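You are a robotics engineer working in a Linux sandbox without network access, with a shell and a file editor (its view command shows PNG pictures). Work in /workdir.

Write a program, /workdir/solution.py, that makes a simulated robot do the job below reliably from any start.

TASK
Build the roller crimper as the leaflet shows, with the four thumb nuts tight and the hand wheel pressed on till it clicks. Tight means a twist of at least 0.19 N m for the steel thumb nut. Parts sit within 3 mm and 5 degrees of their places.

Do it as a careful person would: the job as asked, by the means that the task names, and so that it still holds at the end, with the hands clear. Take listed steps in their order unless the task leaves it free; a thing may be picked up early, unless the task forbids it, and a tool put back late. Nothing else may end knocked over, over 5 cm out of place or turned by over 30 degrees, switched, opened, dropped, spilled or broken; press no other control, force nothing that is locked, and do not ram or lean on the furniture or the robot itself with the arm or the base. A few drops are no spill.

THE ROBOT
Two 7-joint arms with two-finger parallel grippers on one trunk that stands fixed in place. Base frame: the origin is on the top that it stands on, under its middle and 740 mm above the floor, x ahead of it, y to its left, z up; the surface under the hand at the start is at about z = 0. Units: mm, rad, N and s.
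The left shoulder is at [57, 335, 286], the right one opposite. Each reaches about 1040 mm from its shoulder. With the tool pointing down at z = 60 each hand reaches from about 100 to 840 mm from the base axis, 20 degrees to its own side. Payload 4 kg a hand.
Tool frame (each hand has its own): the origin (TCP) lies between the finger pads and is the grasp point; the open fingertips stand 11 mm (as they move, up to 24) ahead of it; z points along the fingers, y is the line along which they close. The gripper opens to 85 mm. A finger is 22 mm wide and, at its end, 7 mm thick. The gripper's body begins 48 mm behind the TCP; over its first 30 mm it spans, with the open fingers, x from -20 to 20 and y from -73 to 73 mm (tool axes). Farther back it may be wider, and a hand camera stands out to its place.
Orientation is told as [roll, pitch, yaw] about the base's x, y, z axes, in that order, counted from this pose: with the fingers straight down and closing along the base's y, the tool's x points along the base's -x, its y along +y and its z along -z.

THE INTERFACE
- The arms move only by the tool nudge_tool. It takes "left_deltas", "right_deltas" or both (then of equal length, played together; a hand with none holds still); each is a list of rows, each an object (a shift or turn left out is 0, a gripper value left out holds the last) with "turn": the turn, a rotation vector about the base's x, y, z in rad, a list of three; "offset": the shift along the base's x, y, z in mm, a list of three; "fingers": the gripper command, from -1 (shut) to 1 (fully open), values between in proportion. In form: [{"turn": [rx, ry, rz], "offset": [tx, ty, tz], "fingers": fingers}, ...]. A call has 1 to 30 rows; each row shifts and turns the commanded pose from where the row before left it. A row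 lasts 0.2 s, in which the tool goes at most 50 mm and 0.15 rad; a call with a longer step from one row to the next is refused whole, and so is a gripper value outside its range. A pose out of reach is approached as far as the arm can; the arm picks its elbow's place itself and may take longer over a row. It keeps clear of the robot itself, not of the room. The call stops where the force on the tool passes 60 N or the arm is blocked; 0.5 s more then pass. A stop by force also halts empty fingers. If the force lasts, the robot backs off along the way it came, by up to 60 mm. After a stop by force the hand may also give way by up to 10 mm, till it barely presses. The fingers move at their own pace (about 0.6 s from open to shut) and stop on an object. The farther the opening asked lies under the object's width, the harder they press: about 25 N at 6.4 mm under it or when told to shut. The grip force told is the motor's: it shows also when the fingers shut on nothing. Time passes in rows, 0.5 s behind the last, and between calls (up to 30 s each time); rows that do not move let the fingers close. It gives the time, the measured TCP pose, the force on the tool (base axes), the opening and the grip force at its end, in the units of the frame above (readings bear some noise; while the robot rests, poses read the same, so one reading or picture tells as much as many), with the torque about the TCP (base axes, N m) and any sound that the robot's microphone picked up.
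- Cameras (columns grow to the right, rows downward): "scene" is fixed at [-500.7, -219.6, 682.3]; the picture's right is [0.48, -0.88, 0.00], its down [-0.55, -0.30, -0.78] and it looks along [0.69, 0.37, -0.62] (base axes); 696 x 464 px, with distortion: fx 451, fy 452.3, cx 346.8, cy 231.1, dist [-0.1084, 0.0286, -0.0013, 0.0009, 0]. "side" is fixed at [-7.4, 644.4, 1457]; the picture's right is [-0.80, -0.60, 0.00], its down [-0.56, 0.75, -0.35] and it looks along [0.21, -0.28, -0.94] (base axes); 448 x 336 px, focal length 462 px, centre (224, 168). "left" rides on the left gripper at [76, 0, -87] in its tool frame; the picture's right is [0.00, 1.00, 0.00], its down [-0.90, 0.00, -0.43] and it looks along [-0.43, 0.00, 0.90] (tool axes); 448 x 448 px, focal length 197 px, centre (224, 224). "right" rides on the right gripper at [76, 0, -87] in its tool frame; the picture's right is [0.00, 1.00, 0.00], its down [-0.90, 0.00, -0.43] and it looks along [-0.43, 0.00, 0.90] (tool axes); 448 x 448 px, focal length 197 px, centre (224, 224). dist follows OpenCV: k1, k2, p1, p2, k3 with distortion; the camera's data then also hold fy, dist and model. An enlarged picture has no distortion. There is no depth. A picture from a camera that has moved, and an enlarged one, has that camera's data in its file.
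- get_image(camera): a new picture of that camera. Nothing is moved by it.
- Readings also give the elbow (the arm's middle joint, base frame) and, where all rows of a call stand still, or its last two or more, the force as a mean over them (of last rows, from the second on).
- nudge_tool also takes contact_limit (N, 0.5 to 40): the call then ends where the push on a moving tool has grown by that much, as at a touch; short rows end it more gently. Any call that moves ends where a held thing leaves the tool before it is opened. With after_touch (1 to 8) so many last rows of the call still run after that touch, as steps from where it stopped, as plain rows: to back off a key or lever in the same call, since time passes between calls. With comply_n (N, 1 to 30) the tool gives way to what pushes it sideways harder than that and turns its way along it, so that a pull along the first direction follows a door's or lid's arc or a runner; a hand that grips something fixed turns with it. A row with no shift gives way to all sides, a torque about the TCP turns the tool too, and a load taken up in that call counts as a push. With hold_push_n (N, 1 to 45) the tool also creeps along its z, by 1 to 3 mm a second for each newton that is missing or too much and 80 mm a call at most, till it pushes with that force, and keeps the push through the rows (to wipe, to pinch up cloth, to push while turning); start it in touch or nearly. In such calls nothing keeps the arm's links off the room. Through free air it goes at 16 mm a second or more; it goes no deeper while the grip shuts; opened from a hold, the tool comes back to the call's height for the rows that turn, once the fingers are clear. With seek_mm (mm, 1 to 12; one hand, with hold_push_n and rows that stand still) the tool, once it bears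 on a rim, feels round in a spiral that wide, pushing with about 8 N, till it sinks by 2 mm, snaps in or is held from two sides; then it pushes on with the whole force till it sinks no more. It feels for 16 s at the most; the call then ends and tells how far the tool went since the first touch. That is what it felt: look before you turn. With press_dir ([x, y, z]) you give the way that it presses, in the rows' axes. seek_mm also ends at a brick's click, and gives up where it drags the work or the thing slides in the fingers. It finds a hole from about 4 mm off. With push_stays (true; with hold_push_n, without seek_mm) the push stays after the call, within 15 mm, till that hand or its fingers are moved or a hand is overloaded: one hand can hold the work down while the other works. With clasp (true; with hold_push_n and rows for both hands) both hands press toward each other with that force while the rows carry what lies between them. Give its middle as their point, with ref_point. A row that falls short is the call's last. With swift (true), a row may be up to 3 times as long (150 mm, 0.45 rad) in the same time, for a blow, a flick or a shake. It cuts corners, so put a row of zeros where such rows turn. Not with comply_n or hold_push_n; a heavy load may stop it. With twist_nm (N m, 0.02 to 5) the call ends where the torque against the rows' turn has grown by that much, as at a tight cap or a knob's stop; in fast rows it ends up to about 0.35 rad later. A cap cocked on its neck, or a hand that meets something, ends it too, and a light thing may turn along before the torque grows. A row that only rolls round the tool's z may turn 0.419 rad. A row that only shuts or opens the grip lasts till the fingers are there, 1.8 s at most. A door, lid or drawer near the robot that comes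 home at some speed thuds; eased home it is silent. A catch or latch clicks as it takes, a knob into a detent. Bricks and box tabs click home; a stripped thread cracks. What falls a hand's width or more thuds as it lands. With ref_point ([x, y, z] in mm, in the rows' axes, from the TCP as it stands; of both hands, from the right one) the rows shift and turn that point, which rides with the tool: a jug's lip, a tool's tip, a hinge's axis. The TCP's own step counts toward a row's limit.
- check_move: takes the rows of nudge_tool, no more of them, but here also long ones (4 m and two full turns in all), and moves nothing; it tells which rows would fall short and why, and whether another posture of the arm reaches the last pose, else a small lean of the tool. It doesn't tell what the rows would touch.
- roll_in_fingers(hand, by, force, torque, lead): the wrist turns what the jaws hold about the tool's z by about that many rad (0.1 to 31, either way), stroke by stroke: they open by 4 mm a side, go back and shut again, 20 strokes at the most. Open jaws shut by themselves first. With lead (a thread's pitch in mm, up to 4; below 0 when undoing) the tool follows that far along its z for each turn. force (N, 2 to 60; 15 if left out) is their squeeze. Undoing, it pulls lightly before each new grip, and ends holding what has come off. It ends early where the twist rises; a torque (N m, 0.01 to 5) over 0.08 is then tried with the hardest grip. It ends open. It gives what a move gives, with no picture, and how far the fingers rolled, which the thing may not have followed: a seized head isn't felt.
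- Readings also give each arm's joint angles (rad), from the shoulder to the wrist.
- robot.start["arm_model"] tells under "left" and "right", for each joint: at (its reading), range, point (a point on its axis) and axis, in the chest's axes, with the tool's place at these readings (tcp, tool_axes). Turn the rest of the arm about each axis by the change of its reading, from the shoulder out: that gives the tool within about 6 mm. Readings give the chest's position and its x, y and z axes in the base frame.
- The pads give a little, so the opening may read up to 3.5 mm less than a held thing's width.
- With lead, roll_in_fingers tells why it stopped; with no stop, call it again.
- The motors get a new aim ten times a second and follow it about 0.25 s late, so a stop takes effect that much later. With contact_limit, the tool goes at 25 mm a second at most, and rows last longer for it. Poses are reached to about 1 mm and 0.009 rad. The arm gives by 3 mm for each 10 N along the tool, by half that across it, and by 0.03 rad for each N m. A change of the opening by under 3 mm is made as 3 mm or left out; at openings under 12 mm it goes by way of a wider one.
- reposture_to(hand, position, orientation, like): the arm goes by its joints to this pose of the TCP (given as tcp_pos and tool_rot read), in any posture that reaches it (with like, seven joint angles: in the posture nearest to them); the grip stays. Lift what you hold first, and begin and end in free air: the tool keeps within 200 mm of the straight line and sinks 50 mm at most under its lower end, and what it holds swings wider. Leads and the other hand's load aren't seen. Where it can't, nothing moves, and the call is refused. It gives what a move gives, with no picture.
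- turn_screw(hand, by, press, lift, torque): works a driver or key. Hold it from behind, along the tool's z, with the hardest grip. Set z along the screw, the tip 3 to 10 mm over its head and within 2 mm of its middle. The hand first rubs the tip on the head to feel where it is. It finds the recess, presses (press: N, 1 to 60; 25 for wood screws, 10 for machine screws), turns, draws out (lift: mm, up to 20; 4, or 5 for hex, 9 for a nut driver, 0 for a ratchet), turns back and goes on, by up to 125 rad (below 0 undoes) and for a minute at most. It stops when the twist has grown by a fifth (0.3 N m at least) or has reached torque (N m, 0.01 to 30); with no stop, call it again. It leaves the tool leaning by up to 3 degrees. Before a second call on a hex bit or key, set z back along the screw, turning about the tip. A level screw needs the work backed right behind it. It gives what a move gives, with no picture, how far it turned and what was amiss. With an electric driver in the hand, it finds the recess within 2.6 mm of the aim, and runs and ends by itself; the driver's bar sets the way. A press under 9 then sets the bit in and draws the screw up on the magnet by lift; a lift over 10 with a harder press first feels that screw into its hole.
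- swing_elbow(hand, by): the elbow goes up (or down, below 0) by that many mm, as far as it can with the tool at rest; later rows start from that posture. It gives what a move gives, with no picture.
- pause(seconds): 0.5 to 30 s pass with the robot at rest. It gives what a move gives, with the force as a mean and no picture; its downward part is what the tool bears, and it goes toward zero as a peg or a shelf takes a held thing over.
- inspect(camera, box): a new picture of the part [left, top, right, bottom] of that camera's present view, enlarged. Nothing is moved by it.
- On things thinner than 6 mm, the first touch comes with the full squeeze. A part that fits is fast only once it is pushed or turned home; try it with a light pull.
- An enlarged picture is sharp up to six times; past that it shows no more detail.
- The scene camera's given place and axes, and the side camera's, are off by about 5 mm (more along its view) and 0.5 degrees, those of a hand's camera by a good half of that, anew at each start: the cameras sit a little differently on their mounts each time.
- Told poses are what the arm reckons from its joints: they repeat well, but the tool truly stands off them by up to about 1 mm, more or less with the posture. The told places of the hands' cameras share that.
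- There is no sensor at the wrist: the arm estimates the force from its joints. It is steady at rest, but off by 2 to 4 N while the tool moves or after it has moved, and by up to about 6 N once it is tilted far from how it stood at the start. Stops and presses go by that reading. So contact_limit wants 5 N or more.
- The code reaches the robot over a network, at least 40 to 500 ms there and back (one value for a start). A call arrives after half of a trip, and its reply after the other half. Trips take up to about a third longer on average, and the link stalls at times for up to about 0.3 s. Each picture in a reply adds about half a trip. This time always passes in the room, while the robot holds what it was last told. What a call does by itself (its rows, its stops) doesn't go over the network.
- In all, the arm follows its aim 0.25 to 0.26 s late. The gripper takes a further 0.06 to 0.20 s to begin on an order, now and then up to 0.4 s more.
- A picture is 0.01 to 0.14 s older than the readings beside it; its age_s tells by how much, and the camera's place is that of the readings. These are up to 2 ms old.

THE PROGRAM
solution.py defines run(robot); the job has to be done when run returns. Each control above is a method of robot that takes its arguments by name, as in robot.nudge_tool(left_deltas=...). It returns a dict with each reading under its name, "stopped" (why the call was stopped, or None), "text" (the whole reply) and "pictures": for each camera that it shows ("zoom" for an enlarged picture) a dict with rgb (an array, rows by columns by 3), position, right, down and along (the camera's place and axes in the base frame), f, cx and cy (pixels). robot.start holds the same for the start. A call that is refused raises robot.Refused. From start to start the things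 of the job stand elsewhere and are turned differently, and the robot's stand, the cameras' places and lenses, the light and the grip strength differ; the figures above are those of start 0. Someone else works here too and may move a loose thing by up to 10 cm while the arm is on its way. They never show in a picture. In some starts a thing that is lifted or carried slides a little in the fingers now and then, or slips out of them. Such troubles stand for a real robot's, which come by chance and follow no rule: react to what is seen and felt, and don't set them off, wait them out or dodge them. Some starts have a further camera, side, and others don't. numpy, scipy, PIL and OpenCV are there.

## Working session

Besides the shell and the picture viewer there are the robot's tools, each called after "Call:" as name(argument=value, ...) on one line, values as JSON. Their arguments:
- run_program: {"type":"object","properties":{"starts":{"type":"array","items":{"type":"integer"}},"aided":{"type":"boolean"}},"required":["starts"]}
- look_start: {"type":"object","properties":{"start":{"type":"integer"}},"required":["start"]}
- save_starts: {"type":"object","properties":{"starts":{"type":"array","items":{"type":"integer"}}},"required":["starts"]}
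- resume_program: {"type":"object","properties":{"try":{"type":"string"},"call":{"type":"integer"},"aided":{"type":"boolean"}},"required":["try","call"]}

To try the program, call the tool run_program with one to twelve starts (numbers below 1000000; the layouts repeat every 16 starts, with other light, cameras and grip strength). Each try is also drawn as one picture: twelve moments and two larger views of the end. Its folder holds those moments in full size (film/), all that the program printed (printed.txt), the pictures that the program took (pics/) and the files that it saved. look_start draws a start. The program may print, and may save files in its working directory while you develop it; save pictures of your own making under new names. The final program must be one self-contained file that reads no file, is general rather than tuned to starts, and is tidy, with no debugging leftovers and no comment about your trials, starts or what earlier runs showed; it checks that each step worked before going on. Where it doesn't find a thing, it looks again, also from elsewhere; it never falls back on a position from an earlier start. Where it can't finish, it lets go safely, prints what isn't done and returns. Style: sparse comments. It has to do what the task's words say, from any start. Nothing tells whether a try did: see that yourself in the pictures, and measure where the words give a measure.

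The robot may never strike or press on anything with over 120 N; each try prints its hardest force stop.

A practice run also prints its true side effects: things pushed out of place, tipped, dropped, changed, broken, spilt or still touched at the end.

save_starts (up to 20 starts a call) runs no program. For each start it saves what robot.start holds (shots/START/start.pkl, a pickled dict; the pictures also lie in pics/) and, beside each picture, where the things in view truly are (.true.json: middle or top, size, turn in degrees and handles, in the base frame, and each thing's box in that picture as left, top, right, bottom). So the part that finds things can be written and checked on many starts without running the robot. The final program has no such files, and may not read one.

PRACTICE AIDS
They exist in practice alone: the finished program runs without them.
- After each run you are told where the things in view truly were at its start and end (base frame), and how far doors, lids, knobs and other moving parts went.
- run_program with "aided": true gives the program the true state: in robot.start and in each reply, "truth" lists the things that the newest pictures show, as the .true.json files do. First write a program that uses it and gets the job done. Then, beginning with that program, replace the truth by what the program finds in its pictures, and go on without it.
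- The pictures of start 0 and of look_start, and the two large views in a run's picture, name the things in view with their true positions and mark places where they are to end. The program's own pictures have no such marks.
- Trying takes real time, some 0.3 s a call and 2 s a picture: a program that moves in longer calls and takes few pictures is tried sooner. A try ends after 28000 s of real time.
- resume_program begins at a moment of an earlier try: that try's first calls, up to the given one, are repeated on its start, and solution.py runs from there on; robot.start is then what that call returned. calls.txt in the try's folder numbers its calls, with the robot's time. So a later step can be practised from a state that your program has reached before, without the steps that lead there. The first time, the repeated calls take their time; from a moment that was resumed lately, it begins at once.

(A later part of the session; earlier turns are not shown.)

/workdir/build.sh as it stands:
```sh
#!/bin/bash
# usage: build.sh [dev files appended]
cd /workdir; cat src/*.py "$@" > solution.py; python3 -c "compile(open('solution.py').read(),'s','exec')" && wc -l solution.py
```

Call:
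run_program(starts=[112,113,114,115,116,117,118,119,120,121,122,123])

```text
start 112: the program ran to its end; ended at 3107 s after 714 calls; force stops 0; side effects: none; picture: runs/039_start112/film.png
truly, at the start (base frame, mm): lower bearing block middle [84.0, 67.0, 13.0], turned 91.0 degrees; lower bearing block middle [289.0, -310.0, 13.0], turned -86.0 degrees; plain roller middle [482.0, 266.0, 23.0], turned -135.0 degrees; double bearing block middle [210.0, -29.0, 15.0], turned -49.0 degrees; double bearing block middle [181.0, 153.0, 15.0], turned 70.0 degrees; drive roller middle [585.0, 280.0, 23.0], turned -133.0 degrees; bearing cap middle [484.0, 67.0, 14.0], turned 143.0 degrees; bearing cap middle [56.0, -150.0, 14.0], turned -1.0 degrees; spring bush middle [22.0, 163.0, 8.0], turned -7.0 degrees; spring bush middle [37.0, -245.0, 8.0], turned 126.0 degrees; spring bush middle [-53.0, -183.0, 8.0], turned -48.0 degrees; spring bush middle [95.0, -37.0, 8.0], turned -28.0 degrees; feed table middle [475.0, 500.0, 20.0], turned -133.0 degrees; depth stop middle [732.0, 396.0, 26.0], turned 54.0 degrees; steel thumb nut middle [-96.0, 0.0, 7.0], turned -41.0 degrees; steel thumb nut middle [-72.0, 105.0, 7.0], turned -161.0 degrees
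truly, at the end (base frame, mm): lower bearing block middle [452.0, 216.0, 23.0], turned -135.0 degrees; lower bearing block middle [280.0, 42.0, 23.0], turned 45.0 degrees; plain roller middle [366.0, 129.0, 36.0], turned -45.0 degrees; double bearing block middle [280.0, 42.0, 51.0], turned 45.0 degrees; double bearing block middle [453.0, 216.0, 51.0], turned 45.0 degrees; drive roller middle [359.0, 122.0, 66.0], turned 135.0 degrees; bearing cap middle [279.0, 43.0, 80.0], turned -135.0 degrees; bearing cap middle [453.0, 216.0, 80.0], turned 45.0 degrees; spring bush middle [262.0, 60.0, 102.0], turned -107.0 degrees; spring bush middle [469.0, 198.0, 102.0], turned 52.0 degrees; spring bush middle [297.0, 25.0, 102.0], turned 37.0 degrees; spring bush middle [434.0, 233.0, 102.0], turned 17.0 degrees; feed table middle [328.0, 167.0, 30.0], turned -135.0 degrees; depth stop middle [398.0, 97.0, 36.0], turned 45.0 degrees; steel thumb nut middle [470.0, 198.0, 117.0], turned 128.0 degrees; steel thumb nut middle [297.0, 25.0, 117.0], turned 172.0 degrees
Trying again: the spring bush slipped out of the fingers.
Trying again: the thumb nut slipped out of the fingers.
Trying again: a thumb nut does not come tight.
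Trying again: the thumb nut needs a new look.
Trying again: the thumb nut could not be picked up where it lay.
Trying again: the feed table slipped out of the fingers.
The roller crimper is built.

start 113: the program ran to its end; ended at 1784 s after 527 calls; force stops 0; side effects: none; picture: runs/039_start113/film.png
truly, at the start (base frame, mm): lower bearing block middle [493.0, 192.0, 13.0], turned -171.0 degrees; lower bearing block middle [487.0, -26.0, 13.0], turned -2.0 degrees; plain roller middle [364.0, 346.0, 23.0], turned -86.0 degrees; double bearing block middle [160.0, -135.0, 15.0], turned 165.0 degrees; double bearing block middle [173.0, 96.0, 15.0], turned 105.0 degrees; drive roller middle [432.0, 420.0, 23.0], turned -87.0 degrees; bearing cap middle [95.0, -236.0, 14.0], turned 163.0 degrees; bearing cap middle [412.0, -176.0, 14.0], turned 1.0 degrees; spring bush middle [410.0, -81.0, 8.0], turned 32.0 degrees; spring bush middle [221.0, -267.0, 8.0], turned 122.0 degrees; spring bush middle [491.0, 61.0, 8.0], turned 50.0 degrees; spring bush middle [508.0, -356.0, 8.0], turned 9.0 degrees; feed table middle [349.0, 525.0, 20.0], turned 179.0 degrees; depth stop middle [487.0, 658.0, 26.0], turned 18.0 degrees; steel thumb nut middle [310.0, -255.0, 7.0], turned 159.0 degrees; steel thumb nut middle [432.0, -382.0, 7.0], turned -37.0 degrees
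truly, at the end (base frame, mm): lower bearing block middle [368.0, 273.0, 23.0], turned 90.0 degrees; lower bearing block middle [368.0, 27.0, 23.0], turned -90.0 degrees; plain roller middle [368.0, 150.0, 36.0], turned -180.0 degrees; double bearing block middle [368.0, 273.0, 51.0], turned -90.0 degrees; double bearing block middle [369.0, 27.0, 51.0], turned -90.0 degrees; drive roller middle [368.0, 141.0, 66.0], turned -180.0 degrees; bearing cap middle [368.0, 28.0, 80.0], turned 90.0 degrees; bearing cap middle [368.0, 272.0, 80.0], turned 90.0 degrees; spring bush middle [392.0, 272.0, 102.0], turned 61.0 degrees; spring bush middle [342.0, 272.0, 102.0], turned -167.0 degrees; spring bush middle [393.0, 28.0, 102.0], turned 38.0 degrees; spring bush middle [343.0, 28.0, 102.0], turned 60.0 degrees; feed table middle [314.0, 150.0, 30.0], turned 90.0 degrees; depth stop middle [413.0, 150.0, 36.0], turned -90.0 degrees; steel thumb nut middle [392.0, 272.0, 117.0], turned -178.0 degrees; steel thumb nut middle [343.0, 28.0, 117.0], turned 6.0 degrees
Trying again: the double bearing block slipped out of the fingers.
Trying again: the double bearing block could not be picked up where it lay.
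Trying again: the thumb nut slipped out of the fingers.
The roller crimper is built.

start 114: the program ran to its end; ended at 1729 s after 450 calls; force stops 0; side effects: none; picture: runs/039_start114/film.png
truly, at the start (base frame, mm): lower bearing block middle [180.0, -86.0, 13.0], turned -49.0 degrees; lower bearing block middle [494.0, -191.0, 13.0], turned -61.0 degrees; plain roller middle [296.0, 334.0, 23.0], turned -86.0 degrees; double bearing block middle [242.0, -327.0, 15.0], turned 70.0 degrees; double bearing block middle [486.0, -20.0, 15.0], turned -151.0 degrees; drive roller middle [380.0, 420.0, 23.0], turned -87.0 degrees; bearing cap middle [352.0, -284.0, 14.0], turned 62.0 degrees; bearing cap middle [543.0, -265.0, 14.0], turned -32.0 degrees; spring bush middle [437.0, -122.0, 8.0], turned -145.0 degrees; spring bush middle [230.0, 49.0, 8.0], turned 64.0 degrees; spring bush middle [484.0, -134.0, 8.0], turned -153.0 degrees; spring bush middle [196.0, -177.0, 8.0], turned 37.0 degrees; feed table middle [366.0, 491.0, 20.0], turned -1.0 degrees; depth stop middle [383.0, 648.0, 26.0], turned -70.0 degrees; steel thumb nut middle [111.0, -170.0, 7.0], turned 0.0 degrees; steel thumb nut middle [246.0, -103.0, 7.0], turned 30.0 degrees
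truly, at the end (base frame, mm): lower bearing block middle [368.0, 273.0, 23.0], turned 90.0 degrees; lower bearing block middle [368.0, 28.0, 23.0], turned -90.0 degrees; plain roller middle [368.0, 150.0, 36.0], turned 0.0 degrees; double bearing block middle [367.0, 28.0, 51.0], turned 90.0 degrees; double bearing block middle [367.0, 273.0, 51.0], turned -90.0 degrees; drive roller middle [367.0, 141.0, 66.0], turned -180.0 degrees; bearing cap middle [367.0, 273.0, 80.0], turned 90.0 degrees; bearing cap middle [368.0, 28.0, 80.0], turned -90.0 degrees; spring bush middle [342.0, 272.0, 102.0], turned -115.0 degrees; spring bush middle [393.0, 29.0, 102.0], turned 72.0 degrees; spring bush middle [393.0, 272.0, 102.0], turned -125.0 degrees; spring bush middle [343.0, 29.0, 102.0], turned 68.0 degrees; feed table middle [314.0, 150.0, 30.0], turned -90.0 degrees; depth stop middle [413.0, 150.0, 36.0], turned 90.0 degrees; steel thumb nut middle [342.0, 272.0, 117.0], turned -43.0 degrees; steel thumb nut middle [392.0, 272.0, 117.0], turned 49.0 degrees
The roller crimper is built.

start 115: the program ran to its end; ended at 2141 s after 593 calls; force stops 0; side effects: none; picture: runs/039_start115/film.png
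truly, at the start (base frame, mm): lower bearing block middle [163.0, -280.0, 13.0], turned 25.0 degrees; lower bearing block middle [113.0, -30.0, 13.0], turned -93.0 degrees; plain roller middle [266.0, 344.0, 23.0], turned -98.0 degrees; double bearing block middle [105.0, 144.0, 15.0], turned -138.0 degrees; double bearing block middle [386.0, -286.0, 15.0], turned -32.0 degrees; drive roller middle [318.0, 417.0, 23.0], turned -93.0 degrees; bearing cap middle [133.0, -181.0, 14.0], turned -69.0 degrees; bearing cap middle [544.0, -116.0, 14.0], turned -123.0 degrees; spring bush middle [291.0, -79.0, 8.0], turned 105.0 degrees; spring bush middle [245.0, -69.0, 8.0], turned -33.0 degrees; spring bush middle [60.0, -260.0, 8.0], turned -76.0 degrees; spring bush middle [460.0, -164.0, 8.0], turned 16.0 degrees; feed table middle [211.0, 633.0, 20.0], turned -177.0 degrees; depth stop middle [113.0, 496.0, 26.0], turned -2.0 degrees; steel thumb nut middle [36.0, -177.0, 7.0], turned 112.0 degrees; steel thumb nut middle [342.0, -65.0, 7.0], turned -98.0 degrees
truly, at the end (base frame, mm): lower bearing block middle [269.0, 273.0, 23.0], turned -90.0 degrees; lower bearing block middle [268.0, 27.0, 23.0], turned -90.0 degrees; plain roller middle [268.0, 150.0, 36.0], turned 180.0 degrees; double bearing block middle [269.0, 273.0, 51.0], turned 90.0 degrees; double bearing block middle [268.0, 27.0, 51.0], turned -90.0 degrees; drive roller middle [268.0, 140.0, 66.0], turned 180.0 degrees; bearing cap middle [268.0, 27.0, 80.0], turned -90.0 degrees; bearing cap middle [268.0, 272.0, 80.0], turned 90.0 degrees; spring bush middle [243.0, 272.0, 102.0], turned 138.0 degrees; spring bush middle [293.0, 28.0, 102.0], turned -35.0 degrees; spring bush middle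 [242.0, 28.0, 102.0], turned 11.0 degrees; feed table middle [213.0, 151.0, 30.0], turned 89.0 degrees; depth stop middle [313.0, 149.0, 36.0], turned -90.0 degrees; steel thumb nut middle [293.0, 272.0, 117.0], turned -111.0 degrees; steel thumb nut middle [243.0, 272.0, 117.0], turned -96.0 degrees; steel thumb nut middle [242.0, 28.0, 117.0], turned -127.0 degrees
Trying again: the plain roller could not be picked up where it lay.
Trying again: the double bearing block slipped out of the fingers.
Trying again: the bearing cap slipped out of the fingers.
Trying again: the depth stop slipped out of the fingers.
The roller crimper is built.

start 116: the program ran to its end; ended at 1746 s after 532 calls; force stops 0; side effects: none; picture: runs/039_start116/film.png
truly, at the start (base frame, mm): lower bearing block middle [132.0, -208.0, 13.0], turned -21.0 degrees; lower bearing block middle [196.0, 63.0, 13.0], turned 57.0 degrees; plain roller middle [377.0, 340.0, 23.0], turned -90.0 degrees; double bearing block middle [548.0, -314.0, 15.0], turned 39.0 degrees; double bearing block middle [582.0, -186.0, 15.0], turned -47.0 degrees; drive roller middle [422.0, 434.0, 23.0], turned -88.0 degrees; bearing cap middle [483.0, -231.0, 14.0], turned -178.0 degrees; bearing cap middle [189.0, -59.0, 14.0], turned 50.0 degrees; spring bush middle [496.0, 106.0, 8.0], turned -47.0 degrees; spring bush middle [345.0, -154.0, 8.0], turned 69.0 degrees; spring bush middle [165.0, -306.0, 8.0], turned -150.0 degrees; spring bush middle [299.0, -96.0, 8.0], turned 161.0 degrees; feed table middle [368.0, 492.0, 20.0], turned 0.0 degrees; depth stop middle [351.0, 598.0, 26.0], turned -18.0 degrees; steel thumb nut middle [376.0, -43.0, 7.0], turned -153.0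 degrees; steel thumb nut middle [243.0, -147.0, 7.0], turned 136.0 degrees
truly, at the end (base frame, mm): lower bearing block middle [368.0, 272.0, 23.0], turned 90.0 degrees; lower bearing block middle [368.0, 28.0, 23.0], turned -90.0 degrees; plain roller middle [368.0, 150.0, 36.0], turned -180.0 degrees; double bearing block middle [368.0, 273.0, 51.0], turned 90.0 degrees; double bearing block middle [368.0, 27.0, 51.0], turned -90.0 degrees; drive roller middle [368.0, 140.0, 66.0], turned -180.0 degrees; bearing cap middle [368.0, 28.0, 80.0], turned 90.0 degrees; bearing cap middle [368.0, 272.0, 80.0], turned 90.0 degrees; spring bush middle [343.0, 28.0, 102.0], turned -37.0 degrees; spring bush middle [392.0, 272.0, 102.0], turned 119.0 degrees; spring bush middle [343.0, 272.0, 102.0], turned -140.0 degrees; spring bush middle [393.0, 28.0, 102.0], turned 170.0 degrees; feed table middle [313.0, 150.0, 30.0], turned -90.0 degrees; depth stop middle [413.0, 150.0, 36.0], turned -90.0 degrees; steel thumb nut middle [393.0, 28.0, 117.0], turned -169.0 degrees; steel thumb nut middle [343.0, 28.0, 117.0], turned 142.0 degrees
Trying again: the left arm was held up on its way.
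Trying again: the lower bearing block slipped out of the fingers.
Trying again: the lower bearing block slipped out of the fingers.
Trying again: the spring bush could not be picked up where it lay.
The roller crimper is built.

start 117: the program ran to its end; ended at 1601 s after 433 calls; force stops 0; side effects: none; picture: runs/039_start117/film.png
truly, at the start (base frame, mm): lower bearing block middle [379.0, -390.0, 13.0], turned 11.0 degrees; lower bearing block middle [334.0, -283.0, 13.0], turned 160.0 degrees; plain roller middle [372.0, 334.0, 23.0], turned -93.0 degrees; double bearing block middle [206.0, -332.0, 15.0], turned -83.0 degrees; double bearing block middle [514.0, -276.0, 15.0], turned 68.0 degrees; drive roller middle [364.0, 437.0, 23.0], turned -91.0 degrees; bearing cap middle [212.0, -92.0, 14.0], turned -96.0 degrees; bearing cap middle [637.0, -128.0, 14.0], turned -29.0 degrees; spring bush middle [487.0, 93.0, 8.0], turned 14.0 degrees; spring bush middle [426.0, -98.0, 8.0], turned -167.0 degrees; spring bush middle [461.0, -72.0, 8.0], turned 76.0 degrees; spring bush middle [248.0, -226.0, 8.0], turned 108.0 degrees; feed table middle [368.0, 492.0, 20.0], turned 0.0 degrees; depth stop middle [392.0, 624.0, 26.0], turned 114.0 degrees; steel thumb nut middle [240.0, 54.0, 7.0], turned 174.0 degrees; steel thumb nut middle [370.0, -149.0, 7.0], turned 148.0 degrees
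truly, at the end (base frame, mm): lower bearing block middle [368.0, 27.0, 23.0], turned 90.0 degrees; lower bearing block middle [368.0, 273.0, 23.0], turned -90.0 degrees; plain roller middle [368.0, 150.0, 36.0], turned 180.0 degrees; double bearing block middle [368.0, 273.0, 51.0], turned -90.0 degrees; double bearing block middle [368.0, 27.0, 51.0], turned 90.0 degrees; drive roller middle [369.0, 139.0, 66.0], turned -180.0 degrees; bearing cap middle [368.0, 271.0, 80.0], turned -90.0 degrees; bearing cap middle [368.0, 27.0, 80.0], turned 90.0 degrees; spring bush middle [343.0, 28.0, 102.0], turned 25.0 degrees; spring bush middle [393.0, 272.0, 102.0], turned -136.0 degrees; spring bush middle [343.0, 272.0, 102.0], turned 106.0 degrees; spring bush middle [393.0, 28.0, 102.0], turned 137.0 degrees; feed table middle [314.0, 150.0, 30.0], turned -90.0 degrees; depth stop middle [413.0, 149.0, 36.0], turned -90.0 degrees; steel thumb nut middle [393.0, 272.0, 117.0], turned -168.0 degrees; steel thumb nut middle [393.0, 28.0, 117.0], turned 129.0 degrees
The roller crimper is built.

start 118: the program ran to its end; ended at 1822 s after 485 calls; force stops 0; side effects: none; picture: runs/039_start118/film.png
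truly, at the start (base frame, mm): lower bearing block middle [92.0, 139.0, 13.0], turned -82.0 degrees; lower bearing block middle [185.0, 238.0, 13.0], turned 39.0 degrees; plain roller middle [479.0, 305.0, 23.0], turned -137.0 degrees; double bearing block middle [106.0, -172.0, 15.0], turned 96.0 degrees; double bearing block middle [158.0, -44.0, 15.0], turned 130.0 degrees; drive roller middle [597.0, 274.0, 23.0], turned -139.0 degrees; bearing cap middle [-118.0, -45.0, 14.0], turned 31.0 degrees; bearing cap middle [301.0, -257.0, 14.0], turned 67.0 degrees; spring bush middle [275.0, -31.0, 8.0], turned -99.0 degrees; spring bush middle [252.0, -288.0, 8.0], turned -41.0 degrees; spring bush middle [255.0, -199.0, 8.0], turned -140.0 degrees; spring bush middle [372.0, -19.0, 8.0], turned -81.0 degrees; feed table middle [591.0, 371.0, 20.0], turned -42.0 degrees; depth stop middle [724.0, 399.0, 26.0], turned -107.0 degrees; steel thumb nut middle [4.0, 173.0, 7.0], turned 156.0 degrees; steel thumb nut middle [83.0, -92.0, 7.0], turned -174.0 degrees
truly, at the end (base frame, mm): lower bearing block middle [280.0, 42.0, 23.0], turned 45.0 degrees; lower bearing block middle [452.0, 216.0, 23.0], turned -135.0 degrees; plain roller middle [366.0, 128.0, 36.0], turned -45.0 degrees; double bearing block middle [453.0, 215.0, 51.0], turned 45.0 degrees; double bearing block middle [280.0, 42.0, 51.0], turned -135.0 degrees; drive roller middle [359.0, 121.0, 66.0], turned 135.0 degrees; bearing cap middle [453.0, 215.0, 80.0], turned -135.0 degrees; bearing cap middle [280.0, 42.0, 80.0], turned 45.0 degrees; spring bush middle [434.0, 232.0, 102.0], turned -53.0 degrees; spring bush middle [298.0, 24.0, 102.0], turned -16.0 degrees; spring bush middle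 [262.0, 60.0, 102.0], turned -116.0 degrees; spring bush middle [470.0, 197.0, 102.0], turned -57.0 degrees; feed table middle [327.0, 167.0, 30.0], turned 45.0 degrees; depth stop middle [398.0, 96.0, 36.0], turned -135.0 degrees; steel thumb nut middle [262.0, 60.0, 117.0], turned 16.0 degrees; steel thumb nut middle [470.0, 197.0, 117.0], turned -117.0 degrees
Trying again: the bearing cap could not be picked up where it lay.
The roller crimper is built.

start 119: the program ran to its end; ended at 1657 s after 465 calls; force stops 0; side effects: none; picture: runs/039_start119/film.png
truly, at the start (base frame, mm): lower bearing block middle [219.0, 0.0, 13.0], turned -171.0 degrees; lower bearing block middle [132.0, 245.0, 13.0], turned 138.0 degrees; plain roller middle [309.0, 393.0, 23.0], turned -90.0 degrees; double bearing block middle [440.0, 149.0, 15.0], turned 151.0 degrees; double bearing block middle [4.0, -113.0, 15.0], turned -152.0 degrees; drive roller middle [366.0, 460.0, 23.0], turned -93.0 degrees; bearing cap middle [174.0, -328.0, 14.0], turned -142.0 degrees; bearing cap middle [227.0, -96.0, 14.0], turned -19.0 degrees; spring bush middle [531.0, -59.0, 8.0], turned 161.0 degrees; spring bush middle [434.0, 346.0, 8.0], turned -32.0 degrees; spring bush middle [372.0, -72.0, 8.0], turned 175.0 degrees; spring bush middle [475.0, -80.0, 8.0], turned -10.0 degrees; feed table middle [343.0, 540.0, 20.0], turned -13.0 degrees; depth stop middle [336.0, 650.0, 26.0], turned -148.0 degrees; steel thumb nut middle [438.0, 73.0, 7.0], turned 95.0 degrees; steel thumb nut middle [234.0, -370.0, 7.0], turned 69.0 degrees
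truly, at the end (base frame, mm): lower bearing block middle [318.0, 78.0, 23.0], turned -90.0 degrees; lower bearing block middle [318.0, 323.0, 23.0], turned 90.0 degrees; plain roller middle [318.0, 200.0, 36.0], turned 180.0 degrees; double bearing block middle [318.0, 78.0, 51.0], turned 90.0 degrees; double bearing block middle [318.0, 323.0, 51.0], turned -90.0 degrees; drive roller middle [318.0, 190.0, 66.0], turned -180.0 degrees; bearing cap middle [318.0, 322.0, 80.0], turned -90.0 degrees; bearing cap middle [318.0, 78.0, 80.0], turned 90.0 degrees; spring bush middle [293.0, 322.0, 102.0], turned 172.0 degrees; spring bush middle [342.0, 322.0, 102.0], turned -42.0 degrees; spring bush middle [343.0, 79.0, 102.0], turned -176.0 degrees; spring bush middle [293.0, 78.0, 102.0], turned -21.0 degrees; feed table middle [264.0, 199.0, 30.0], turned -90.0 degrees; depth stop middle [363.0, 200.0, 36.0], turned 90.0 degrees; steel thumb nut middle [343.0, 78.0, 117.0], turned 79.0 degrees; steel thumb nut middle [343.0, 322.0, 117.0], turned 154.0 degrees
Trying again: the spring bush could not be picked up where it lay.
The roller crimper is built.

start 120: the program ran to its end; ended at 2125 s after 560 calls; force stops 0; side effects: none; picture: runs/039_start120/film.png
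truly, at the start (base frame, mm): lower bearing block middle [82.0, -123.0, 13.0], turned -118.0 degrees; lower bearing block middle [340.0, -191.0, 13.0], turned 153.0 degrees; plain roller middle [209.0, 98.0, 23.0], turned -83.0 degrees; double bearing block middle [156.0, -601.0, 15.0], turned -85.0 degrees; double bearing block middle [318.0, -322.0, 15.0], turned -133.0 degrees; drive roller middle [261.0, 190.0, 23.0], turned -93.0 degrees; bearing cap middle [428.0, -576.0, 14.0], turned -82.0 degrees; bearing cap middle [326.0, -508.0, 14.0], turned 31.0 degrees; spring bush middle [388.0, -345.0, 8.0], turned -14.0 degrees; spring bush middle [97.0, -534.0, 8.0], turned -24.0 degrees; spring bush middle [-66.0, -371.0, 8.0], turned -91.0 degrees; spring bush middle [358.0, -427.0, 8.0], turned 16.0 degrees; feed table middle [224.0, 258.0, 20.0], turned -179.0 degrees; depth stop middle [201.0, 392.0, 26.0], turned -178.0 degrees; steel thumb nut middle [160.0, -421.0, 7.0], turned -138.0 degrees; steel thumb nut middle [96.0, -247.0, 7.0], turned -127.0 degrees
truly, at the end (base frame, mm): lower bearing block middle [218.0, -223.0, 23.0], turned -90.0 degrees; lower bearing block middle [218.0, 22.0, 23.0], turned -90.0 degrees; plain roller middle [218.0, -100.0, 36.0], turned 0.0 degrees; double bearing block middle [218.0, -223.0, 51.0], turned -90.0 degrees; double bearing block middle [218.0, 22.0, 51.0], turned -90.0 degrees; drive roller middle [218.0, -109.0, 66.0], turned -180.0 degrees; bearing cap middle [219.0, 22.0, 80.0], turned -90.0 degrees; bearing cap middle [218.0, -222.0, 80.0], turned 90.0 degrees; spring bush middle [243.0, 21.0, 102.0], turned -24.0 degrees; spring bush middle [242.0, -222.0, 102.0], turned 87.0 degrees; spring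 bush middle [192.0, -222.0, 102.0], turned 49.0 degrees; spring bush middle [193.0, 22.0, 102.0], turned 106.0 degrees; feed table middle [164.0, -100.0, 30.0], turned -90.0 degrees; depth stop middle [263.0, -101.0, 36.0], turned 89.0 degrees; steel thumb nut middle [243.0, -222.0, 117.0], turned 125.0 degrees; steel thumb nut middle [243.0, 22.0, 117.0], turned 100.0 degrees
Trying again: the left arm finds no free way.
Trying again: the left arm finds no free way.
Trying again: the feed table slipped out of the fingers.
Trying again: the depth stop slipped out of the fingers.
The roller crimper is built.

start 121: the program ran to its end; ended at 3082 s after 1065 calls; force stops 0; side effects: crimp nut1 on the floor; picture: runs/039_start121/film.png
truly, at the start (base frame, mm): lower bearing block middle [297.0, -382.0, 13.0], turned -154.0 degrees; lower bearing block middle [445.0, -266.0, 13.0], turned -140.0 degrees; plain roller middle [288.0, 351.0, 23.0], turned -94.0 degrees; double bearing block middle [219.0, 12.0, 15.0], turned -104.0 degrees; double bearing block middle [484.0, 77.0, 15.0], turned 164.0 degrees; drive roller middle [388.0, 421.0, 23.0], turned -90.0 degrees; bearing cap middle [192.0, -219.0, 14.0], turned -8.0 degrees; bearing cap middle [313.0, -169.0, 14.0], turned 117.0 degrees; spring bush middle [341.0, -100.0, 8.0], turned 47.0 degrees; spring bush middle [291.0, -78.0, 8.0], turned -3.0 degrees; spring bush middle [627.0, -204.0, 8.0], turned -126.0 degrees; spring bush middle [388.0, -344.0, 8.0], turned -166.0 degrees; feed table middle [495.0, 480.0, 20.0], turned -4.0 degrees; depth stop middle [522.0, 601.0, 26.0], turned 6.0 degrees; steel thumb nut middle [164.0, -322.0, 7.0], turned 81.0 degrees; steel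 thumb nut middle [336.0, -39.0, 7.0], turned 159.0 degrees
truly, at the end (base frame, mm): lower bearing block middle [366.0, 273.0, 23.0], turned -90.0 degrees; lower bearing block middle [367.0, 28.0, 23.0], turned -90.0 degrees; plain roller middle [366.0, 150.0, 36.0], turned -180.0 degrees; double bearing block middle [366.0, 273.0, 51.0], turned -90.0 degrees; double bearing block middle [367.0, 28.0, 51.0], turned 90.0 degrees; drive roller middle [366.0, 141.0, 66.0], turned -180.0 degrees; bearing cap middle [367.0, 272.0, 80.0], turned 90.0 degrees; bearing cap middle [367.0, 28.0, 80.0], turned 90.0 degrees; spring bush middle [342.0, 273.0, 102.0], turned 164.0 degrees; spring bush middle [342.0, 28.0, 102.0], turned -114.0 degrees; feed table middle [495.0, 480.0, 20.0], turned -4.0 degrees; depth stop middle [522.0, 601.0, 26.0], turned 6.0 degrees; steel thumb nut middle [342.0, 272.0, 117.0], turned 24.0 degrees; steel thumb nut middle [710.0, 107.0, -733.0], turned 98.0 degrees; steel thumb nut middle [392.0, 272.0, 117.0], turned -17.0 degrees; steel thumb nut middle [342.0, 28.0, 117.0], turned -171.0 degrees
Trying again: the double bearing block slipped out of the fingers.
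Trying again: the thumb nut slipped out of the fingers.
Trying again: the thumb nut slipped out of the fingers.
Trying again: the thumb nut slipped out of the fingers.
Trying again: the thumb nut slipped out of the fingers.
Trying again: the thumb nut is not found.
Trying again: the thumb nut is not found.
Trying again: the thumb nut is not found.
Trying again: the thumb nut is not found.
Stopped: the thumb nut could not be fitted. Not fitted: thumb nut, hand wheel, feed table, depth stop.

start 122: the program ran to its end; ended at 1842 s after 542 calls; force stops 0; side effects: none; picture: runs/039_start122/film.png
truly, at the start (base frame, mm): lower bearing block middle [185.0, 181.0, 13.0], turned 119.0 degrees; lower bearing block middle [404.0, -240.0, 13.0], turned 18.0 degrees; plain roller middle [350.0, 344.0, 23.0], turned -82.0 degrees; double bearing block middle [68.0, -112.0, 15.0], turned -109.0 degrees; double bearing block middle [606.0, -113.0, 15.0], turned -105.0 degrees; drive roller middle [416.0, 428.0, 23.0], turned -95.0 degrees; bearing cap middle [428.0, -125.0, 14.0], turned 177.0 degrees; bearing cap middle [472.0, -11.0, 14.0], turned -11.0 degrees; spring bush middle [451.0, -235.0, 8.0], turned -1.0 degrees; spring bush middle [229.0, -288.0, 8.0], turned 97.0 degrees; spring bush middle [502.0, -289.0, 8.0], turned -161.0 degrees; spring bush middle [366.0, -52.0, 8.0], turned -102.0 degrees; feed table middle [280.0, 514.0, 20.0], turned -14.0 degrees; depth stop middle [200.0, 624.0, 26.0], turned -6.0 degrees; steel thumb nut middle [563.0, -171.0, 7.0], turned 88.0 degrees; steel thumb nut middle [238.0, -32.0, 7.0], turned 151.0 degrees
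truly, at the end (base frame, mm): lower bearing block middle [367.0, 272.0, 23.0], turned 90.0 degrees; lower bearing block middle [368.0, 28.0, 23.0], turned 90.0 degrees; plain roller middle [367.0, 150.0, 36.0], turned -180.0 degrees; double bearing block middle [367.0, 273.0, 51.0], turned -90.0 degrees; double bearing block middle [367.0, 27.0, 51.0], turned 90.0 degrees; drive roller middle [367.0, 141.0, 66.0], turned -180.0 degrees; bearing cap middle [367.0, 272.0, 80.0], turned -90.0 degrees; bearing cap middle [368.0, 28.0, 80.0], turned -90.0 degrees; spring bush middle [341.0, 272.0, 102.0], turned 44.0 degrees; spring bush middle [391.0, 272.0, 102.0], turned 166.0 degrees; spring bush middle [392.0, 28.0, 102.0], turned -109.0 degrees; spring bush middle [342.0, 29.0, 102.0], turned -92.0 degrees; feed table middle [313.0, 150.0, 30.0], turned -90.0 degrees; depth stop middle [412.0, 150.0, 36.0], turned -90.0 degrees; steel thumb nut middle [342.0, 272.0, 117.0], turned 118.0 degrees; steel thumb nut middle [342.0, 28.0, 117.0], turned 120.0 degrees
Trying again: the lower bearing block could not be picked up where it lay.
Trying again: the lower bearing block slipped out of the fingers.
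Trying again: the lower bearing block slipped out of the fingers.
The roller crimper is built.

start 123: the program ran to its end; ended at 1778 s after 478 calls; force stops 0; side effects: none; picture: runs/039_start123/film.png
truly, at the start (base frame, mm): lower bearing block middle [146.0, 205.0, 13.0], turned 41.0 degrees; lower bearing block middle [334.0, 19.0, 13.0], turned 83.0 degrees; plain roller middle [302.0, 389.0, 23.0], turned -84.0 degrees; double bearing block middle [237.0, -34.0, 15.0], turned 158.0 degrees; double bearing block middle [121.0, 111.0, 15.0], turned -79.0 degrees; drive roller middle [286.0, 466.0, 23.0], turned -87.0 degrees; bearing cap middle [232.0, -141.0, 14.0], turned 59.0 degrees; bearing cap middle [439.0, -236.0, 14.0], turned 158.0 degrees; spring bush middle [451.0, 233.0, 8.0], turned -18.0 degrees; spring bush middle [442.0, 62.0, 8.0], turned 31.0 degrees; spring bush middle [491.0, -273.0, 8.0], turned 129.0 degrees; spring bush middle [445.0, -20.0, 8.0], turned -84.0 degrees; feed table middle [337.0, 577.0, 20.0], turned -158.0 degrees; depth stop middle [278.0, 731.0, 26.0], turned 176.0 degrees; steel thumb nut middle [207.0, -252.0, 7.0], turned 136.0 degrees; steel thumb nut middle [66.0, -188.0, 7.0], turned -60.0 degrees
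truly, at the end (base frame, mm): lower bearing block middle [317.0, 322.0, 23.0], turned 90.0 degrees; lower bearing block middle [317.0, 77.0, 23.0], turned 90.0 degrees; plain roller middle [317.0, 200.0, 36.0], turned 180.0 degrees; double bearing block middle [317.0, 77.0, 51.0], turned 90.0 degrees; double bearing block middle [317.0, 322.0, 51.0], turned -90.0 degrees; drive roller middle [317.0, 190.0, 66.0], turned 180.0 degrees; bearing cap middle [316.0, 78.0, 80.0], turned 90.0 degrees; bearing cap middle [317.0, 322.0, 80.0], turned -89.0 degrees; spring bush middle [292.0, 322.0, 102.0], turned 51.0 degrees; spring bush middle [341.0, 78.0, 102.0], turned 39.0 degrees; spring bush middle [292.0, 78.0, 102.0], turned 178.0 degrees; spring bush middle [342.0, 322.0, 102.0], turned -34.0 degrees; feed table middle [264.0, 200.0, 30.0], turned 90.0 degrees; depth stop middle [362.0, 200.0, 36.0], turned 90.0 degrees; steel thumb nut middle [342.0, 322.0, 117.0], turned 159.0 degrees; steel thumb nut middle [292.0, 322.0, 117.0], turned -119.0 degrees
Trying again: the lower bearing block could not be picked up where it lay.
The roller crimper is built.
```

```bash
cd /workdir && ls runs/039_start121 && grep -n "left the tool\|slid\|heard" runs/039_start121/calls.txt | cut -c1-260 | head -40; head -5 runs/039_start121/calls.txt | cut -c1-300; cat runs/039_start121/printed.txt
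```

```text
calls.txt
film
film.png
pics
printed.txt
solution.py
1 1.1 s nudge_tool
2 9.6 s reposture_to
3 11.1 s nudge_tool
4 19.3 s reposture_to
5 30.4 s nudge_tool
Trying again: the double bearing block slipped out of the fingers.
Trying again: the thumb nut slipped out of the fingers.
Trying again: the thumb nut slipped out of the fingers.
Trying again: the thumb nut slipped out of the fingers.
Trying again: the thumb nut slipped out of the fingers.
Trying again: the thumb nut is not found.
Trying again: the thumb nut is not found.
Trying again: the thumb nut is not found.
Trying again: the thumb nut is not found.
Stopped: the thumb nut could not be fitted. Not fitted: thumb nut, hand wheel, feed table, depth stop.
```

View /workdir/runs/039_start121/film.png

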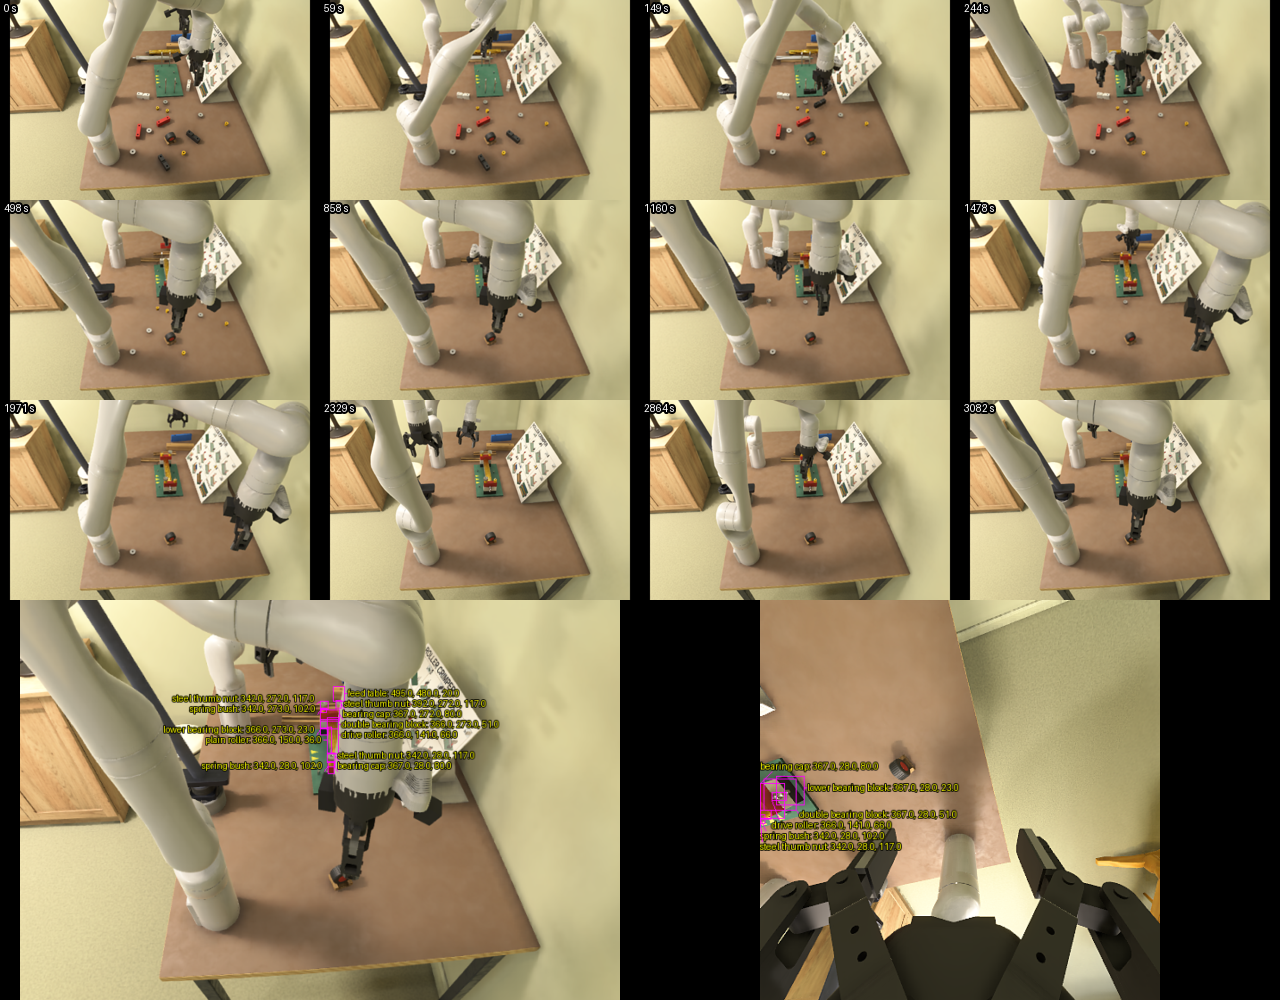

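```bash
cd /workdir && cp solution.py tmp/final_a.py && cat tmp/dbg.py tmp/x5.py && ./build.sh tmp/dbg.py tmp/x5.py
```

```text
import pickle, time
np.set_printoptions(suppress=True, precision=2, linewidth=170)
LOG = []
def tell(arm, tag):
    r = arm.reply
    print('  ', tag, r['time_s'], 'err', (arm.pose[:3,3]-arm.aim[:3,3]).round(1), (1000*rotvec(arm.pose@inv(arm.aim))).round(), 'z', arm.pose[2,3], 'F', arm.force, 'w', arm.width, (r['stopped'] or '')[:110], [l for l in r['text'].split('\n') if not l.startswith(('left', 'right', 'chest', 'time', 'stopped'))] or '')
def trace(b, tag, v, kind, T, *info):
    print('  ', tag, len(LOG), *[np.round(i, 2) if not isinstance(i, (str, list)) else i for i in info])
    png = None if LOG and getattr(v, 'logged', None) is not None else cv2.imencode('.png', v.rgb.astype(np.uint8))[1].tobytes()
    if png: v.logged = len(LOG)
    LOG.append(dict(tag=tag, kind=kind and kind.name, T=T, info=info, png=png, src=v.logged, view=dict(told=v.told, pose=v.pose, f=v.f, centre=v.centre, bulge=v.bulge, size=v.size, table=v.table, blind=list(v.blind))))
def dump(b):
    pickle.dump(LOG, open('log.pkl', 'wb'))
def state(b):
    return dict(plate=b.plate, edges=b.edges, fixtures=list(b.fixtures), walls=b.walls, perches=b.perches, cradles={k.name: pk(s) for k, s in b.cradles.items()}, tints=b.tints,
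        arms=[(a.mount, a.part and pk(a.part), a.grasp, a.span, a.aim) for a in b.arms], lead=b.lead, mishaps=list(b.tried),
        loose=[pk(p) for p in b.loose], fitted=[pk(p) for p in b.fitted])
def pk(p): return p.kind.name, p.pose, p.score, p.askew
def unpk(t): return Part({k.name: k for k in [*SEATS, CRADLE, SADDLE]}[t[0]], *t[1:])
def restore(b, s):
    K = {k.name: k for k in SEATS}
    b.plate, b.edges, b.fixtures, b.walls, b.tints = s['plate'], s['edges'], s['fixtures'], s['walls'], s['tints']
    b.loose, b.fitted = ([unpk(t) for t in s[key]] for key in ('loose', 'fitted'))
    for a, (m, n, g, w, aim) in zip(b.arms, s['arms']):
        a.mount, a.part, a.grasp, a.span, a.aim = m, n and (Part(K[n], np.eye(4)) if isinstance(n, str) else unpk(n)), g, w, aim
    b.cradles = {K[n]: unpk(c) if isinstance(c[0], str) else Part(SADDLE if 'wheel' in n else CRADLE, CRADLE.laid(c[0], 0, EZ)) for n, c in s.get('cradles', {}).items()}; b.perches = s['perches']; b.lead = s.get('lead'); b.tried = s.get('mishaps', [])
class Counted:
    def __init__(self, robot, n=0): self.robot, self.n, self.start, self.Refused = robot, n, robot.start, robot.Refused
    def __getattr__(self, name):
        def call(**k):
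            self.n += 1
            return getattr(self.robot, name)(**k)
        return call
STATES = {}
def mark(b, tag):
    STATES[b.robot.n] = state(b); pickle.dump(STATES, open('states.pkl', 'wb')); print('##', tag, 'call', b.robot.n, 't', max(a.reply['time_s'] for a in b.arms))
CASES = []
def snapshot(b, kind, views, point, source):
    CASES.append(dict(kind=kind.name, state=state(b), point=point, source=source, truth=None, at=len(LOG),
        views=[dict(png=cv2.imencode('.png', v.rgb.astype(np.uint8))[1].tobytes(), told=v.told, pose=v.pose, f=v.f, centre=v.centre, bulge=v.bulge, size=v.size, table=v.table, blind=list(v.blind)) for v in views]))
    pickle.dump(CASES, open('cases.pkl', 'wb'))


def logged(b, work):
    import contextlib, traceback
    with open('log.txt', 'w', buffering=1) as f, contextlib.redirect_stdout(f):
        try: work(); print('DONE')
        except Exception as e: traceback.print_exc(file=f); print('FAILED', repr(e))
    dump(b)
    L = open('log.txt').read().split('\n')
    print('\n'.join([l[:90] for l in L if l.startswith('Trying')][:4] + L[-2:-1]))
def run(robot):
    b = Job(Counted(robot))
    logged(b, lambda: (b.prepare(), [b.step(k) for k in SEATS], b.finish()))
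2214 solution.py
```

Call:
run_program(starts=[121,112])

```text
start 121: the program ran to its end; ended at 1815 s after 483 calls; force stops 0; side effects: none; picture: runs/040_start121/film.png
truly, at the start (base frame, mm): lower bearing block middle [297.0, -382.0, 13.0], turned -154.0 degrees; lower bearing block middle [445.0, -266.0, 13.0], turned -140.0 degrees; plain roller middle [288.0, 351.0, 23.0], turned -94.0 degrees; double bearing block middle [219.0, 12.0, 15.0], turned -104.0 degrees; double bearing block middle [484.0, 77.0, 15.0], turned 164.0 degrees; drive roller middle [388.0, 421.0, 23.0], turned -90.0 degrees; bearing cap middle [192.0, -219.0, 14.0], turned -8.0 degrees; bearing cap middle [313.0, -169.0, 14.0], turned 117.0 degrees; spring bush middle [341.0, -100.0, 8.0], turned 47.0 degrees; spring bush middle [291.0, -78.0, 8.0], turned -3.0 degrees; spring bush middle [627.0, -204.0, 8.0], turned -126.0 degrees; spring bush middle [388.0, -344.0, 8.0], turned -166.0 degrees; feed table middle [495.0, 480.0, 20.0], turned -4.0 degrees; depth stop middle [522.0, 601.0, 26.0], turned 6.0 degrees; steel thumb nut middle [164.0, -322.0, 7.0], turned 81.0 degrees; steel thumb nut middle [336.0, -39.0, 7.0], turned 159.0 degrees
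truly, at the end (base frame, mm): lower bearing block middle [367.0, 27.0, 23.0], turned -90.0 degrees; lower bearing block middle [368.0, 272.0, 23.0], turned -90.0 degrees; plain roller middle [368.0, 150.0, 36.0], turned 180.0 degrees; double bearing block middle [368.0, 273.0, 51.0], turned -90.0 degrees; double bearing block middle [367.0, 27.0, 51.0], turned 90.0 degrees; drive roller middle [367.0, 139.0, 66.0], turned 180.0 degrees; bearing cap middle [368.0, 271.0, 80.0], turned 90.0 degrees; bearing cap middle [367.0, 28.0, 80.0], turned 90.0 degrees; spring bush middle [392.0, 272.0, 102.0], turned 99.0 degrees; spring bush middle [392.0, 28.0, 102.0], turned 29.0 degrees; spring bush middle [343.0, 272.0, 102.0], turned -94.0 degrees; spring bush middle [342.0, 28.0, 102.0], turned -114.0 degrees; feed table middle [313.0, 149.0, 30.0], turned -90.0 degrees; depth stop middle [412.0, 150.0, 36.0], turned -90.0 degrees; steel thumb nut middle [392.0, 28.0, 117.0], turned -16.0 degrees; steel thumb nut middle [342.0, 272.0, 117.0], turned 158.0 degrees
Trying again: the lower bearing block could not be picked up where it lay.
Trying again: the spring bush slipped out of the fingers.
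Trying again: the spring bush slipped out of the fingers.
DONE

start 112: the program ran to its end; ended at 2090 s after 565 calls; force stops 0; side effects: none; picture: runs/040_start112/film.png
truly, at the start (base frame, mm): lower bearing block middle [84.0, 67.0, 13.0], turned 91.0 degrees; lower bearing block middle [289.0, -310.0, 13.0], turned -86.0 degrees; plain roller middle [482.0, 266.0, 23.0], turned -135.0 degrees; double bearing block middle [210.0, -29.0, 15.0], turned -49.0 degrees; double bearing block middle [181.0, 153.0, 15.0], turned 70.0 degrees; drive roller middle [585.0, 280.0, 23.0], turned -133.0 degrees; bearing cap middle [484.0, 67.0, 14.0], turned 143.0 degrees; bearing cap middle [56.0, -150.0, 14.0], turned -1.0 degrees; spring bush middle [22.0, 163.0, 8.0], turned -7.0 degrees; spring bush middle [37.0, -245.0, 8.0], turned 126.0 degrees; spring bush middle [-53.0, -183.0, 8.0], turned -48.0 degrees; spring bush middle [95.0, -37.0, 8.0], turned -28.0 degrees; feed table middle [475.0, 500.0, 20.0], turned -133.0 degrees; depth stop middle [732.0, 396.0, 26.0], turned 54.0 degrees; steel thumb nut middle [-96.0, 0.0, 7.0], turned -41.0 degrees; steel thumb nut middle [-72.0, 105.0, 7.0], turned -161.0 degrees
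truly, at the end (base frame, mm): lower bearing block middle [280.0, 42.0, 23.0], turned -135.0 degrees; lower bearing block middle [453.0, 215.0, 23.0], turned 45.0 degrees; plain roller middle [366.0, 129.0, 36.0], turned -45.0 degrees; double bearing block middle [280.0, 42.0, 51.0], turned 45.0 degrees; double bearing block middle [453.0, 215.0, 51.0], turned 45.0 degrees; drive roller middle [359.0, 122.0, 66.0], turned 135.0 degrees; bearing cap middle [280.0, 44.0, 80.0], turned -135.0 degrees; bearing cap middle [453.0, 216.0, 80.0], turned 45.0 degrees; spring bush middle [470.0, 197.0, 102.0], turned -121.0 degrees; spring bush middle [262.0, 61.0, 102.0], turned 11.0 degrees; spring bush middle [297.0, 25.0, 102.0], turned 37.0 degrees; spring bush middle [435.0, 233.0, 102.0], turned 16.0 degrees; feed table middle [328.0, 167.0, 30.0], turned -135.0 degrees; depth stop middle [398.0, 97.0, 36.0], turned 45.0 degrees; steel thumb nut middle [262.0, 61.0, 117.0], turned 90.0 degrees; steel thumb nut middle [297.0, 25.0, 117.0], turned 174.0 degrees
Trying again: the lower bearing block could not be picked up where it lay.
Trying again: the thumb nut could not be picked up where it lay.
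DONE
```

```bash
cd /workdir && ls runs/039_start121/pics | wc -l; ls runs/039_start121/pics | head -8; python3 - <<'E'
L=[l.split() for l in open('runs/039_start121/calls.txt')]
s=''
short={'nudge_tool':'n','inspect':'I','get_image':'G','roll_in_fingers':'R','reposture_to':'P','swing_elbow':'S'}
for i,l in enumerate(L):
    n=int(l[0])
    if n>=230 and n<800:
        if n%20==10: s+=f'\n{n:4d} t={l[1]:>7} '
        s+=short.get(l[3],'?')
print(s)
E
```

```text
838
000_left.json
000_left.png
000_right.json
000_right.png
000_scene.json
000_scene.png
000_side.json
000_side.png

 230 t=  525.6 nnnnnnnIInnnnInSInnn
 250 t=  566.5 nnnnnIInnnnInnInnnnn
 270 t=  610.9 nnIInnnnInInnnnnnnnI
 290 t=  654.2 InnnnInnnInnnnnnnIIn
 310 t=  708.3 nnnRnRnRnRnRnRnRnRnn
 330 t=  951.7 InnnnnGnGnGInGnGnGGn
 350 t=  990.1 nGInnGnGInnGnnGnGInG
 370 t= 1028.7 nGInGnnGnSGInGInGInG
 390 t= 1074.2 nGInGnnGInGInGInGInG
 410 t= 1119.1 InGInInnnnnnnGnGInnG
 430 t= 1174.0 nGnnGInGInGInGInGInG
 450 t= 1213.1 InInnnnnnnnnnnInnnnn
 470 t= 1280.9 nSnnnnnInnnnnnnIInnn
 490 t= 1331.1 nRnRnRnRnRnRnRnRnnIn
 510 t= 1576.4 nnnnGnGInGnGnnSGInGI
 530 t= 1614.1 nGInnInnnnnnSnnnnnnI
 550 t= 1672.0 nnnnnnnnnnnnInnnnnGn
 570 t= 1719.4 GnnGInGInGnGInGnGnGI
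 590 t= 1761.0 nGnnGGnnGInnGnGInnGn
 610 t= 1805.8 nGnnGInGInGnGnSGInSG
 630 t= 1840.0 InSGInGnGInGInGInGnn
 650 t= 1896.0 GnGnGInGnnGnGInGnGIn
 670 t= 1940.0 GnGInGInGInSnnInnnnn
 690 t= 1996.4 nnIInnnnRnRnRnRnRnRn
 710 t= 2234.7 RnRnGnGnSGInGInGInnG
 730 t= 2294.8 InGnGnGInGnnGnGInGGn
 750 t= 2333.7 GInGInGInGInGInGInnG
 770 t= 2389.1 InGnSGInGnGInnGnnGIn
 790 t= 2428.0 GInGInGnGI
```

```bash
cd /workdir && ls runs/039_start121/pics | grep png | awk -F_ '$1>=330 && $1<=345 || $1>=410 && $1<=422 || $1>=505 && $1<=575' | tr '\n' ' '; sed -n '330,337p;412,421p;509,515p;549,570p' runs/039_start121/calls.txt | tr '\n' ';'
```

```text
333_zoom.png 334_zoom.png 339_zoom.png 344_zoom.png 411_left.png 414_left.png 416_left.png 417_zoom.png 419_left.png 421_left.png 422_zoom.png 506_zoom.png 518_zoom.png 532_zoom.png 540_zoom.png 541_zoom.png 566_zoom.png 572_right.png 574_right.png 575_zoom.png 330 951.7 s inspect;331 953.2 s nudge_tool;332 956.7 s nudge_tool;333 958.1 s nudge_tool;334 959.2 s nudge_tool;335 961.0 s nudge_tool;336 961.4 s get_image;337 965.5 s nudge_tool;412 1122.0 s get_image;413 1122.6 s inspect;414 1142.8 s nudge_tool;415 1143.2 s inspect;416 1144.7 s nudge_tool;417 1148.0 s nudge_tool;418 1149.3 s nudge_tool;419 1150.4 s nudge_tool;420 1152.0 s nudge_tool;421 1155.3 s nudge_tool;509 1573.1 s nudge_tool;510 1576.4 s nudge_tool;511 1578.2 s nudge_tool;512 1579.3 s nudge_tool;513 1581.0 s nudge_tool;514 1581.5 s get_image;515 1585.6 s nudge_tool;549 1670.4 s inspect;550 1672.0 s nudge_tool;551 1675.3 s nudge_tool;552 1677.3 s nudge_tool;553 1678.3 s nudge_tool;554 1680.0 s nudge_tool;555 1682.9 s nudge_tool;556 1684.5 s nudge_tool;557 1687.2 s nudge_tool;558 1688.7 s nudge_tool;559 1690.7 s nudge_tool;560 1699.4 s nudge_tool;561 1704.2 s nudge_tool;562 1704.6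 s inspect;563 1706.1 s nudge_tool;564 1710.3 s nudge_tool;565 1711.7 s nudge_tool;566 1712.8 s nudge_tool;567 1714.7 s nudge_tool;568 1715.1 s get_image;569 1719.0 s nudge_tool;570 1719.4 s get_image;
```

```bash
cd /workdir && cat > solution.py <<'E'
def run(robot):
    s = robot.start
    print('\n'.join(l[:160] for l in s['text'].split('\n') if not l.startswith(('chest', 'left_j', 'right_j', 'left_e', 'right_e'))))
    r = robot.get_image(camera='scene')
    for t in r.get('truth', []):
        if 'nut' in str(t): print(str(t)[:200])
    robot.get_image(camera='left'); robot.get_image(camera='right')
E
```

```text
(no output)
```

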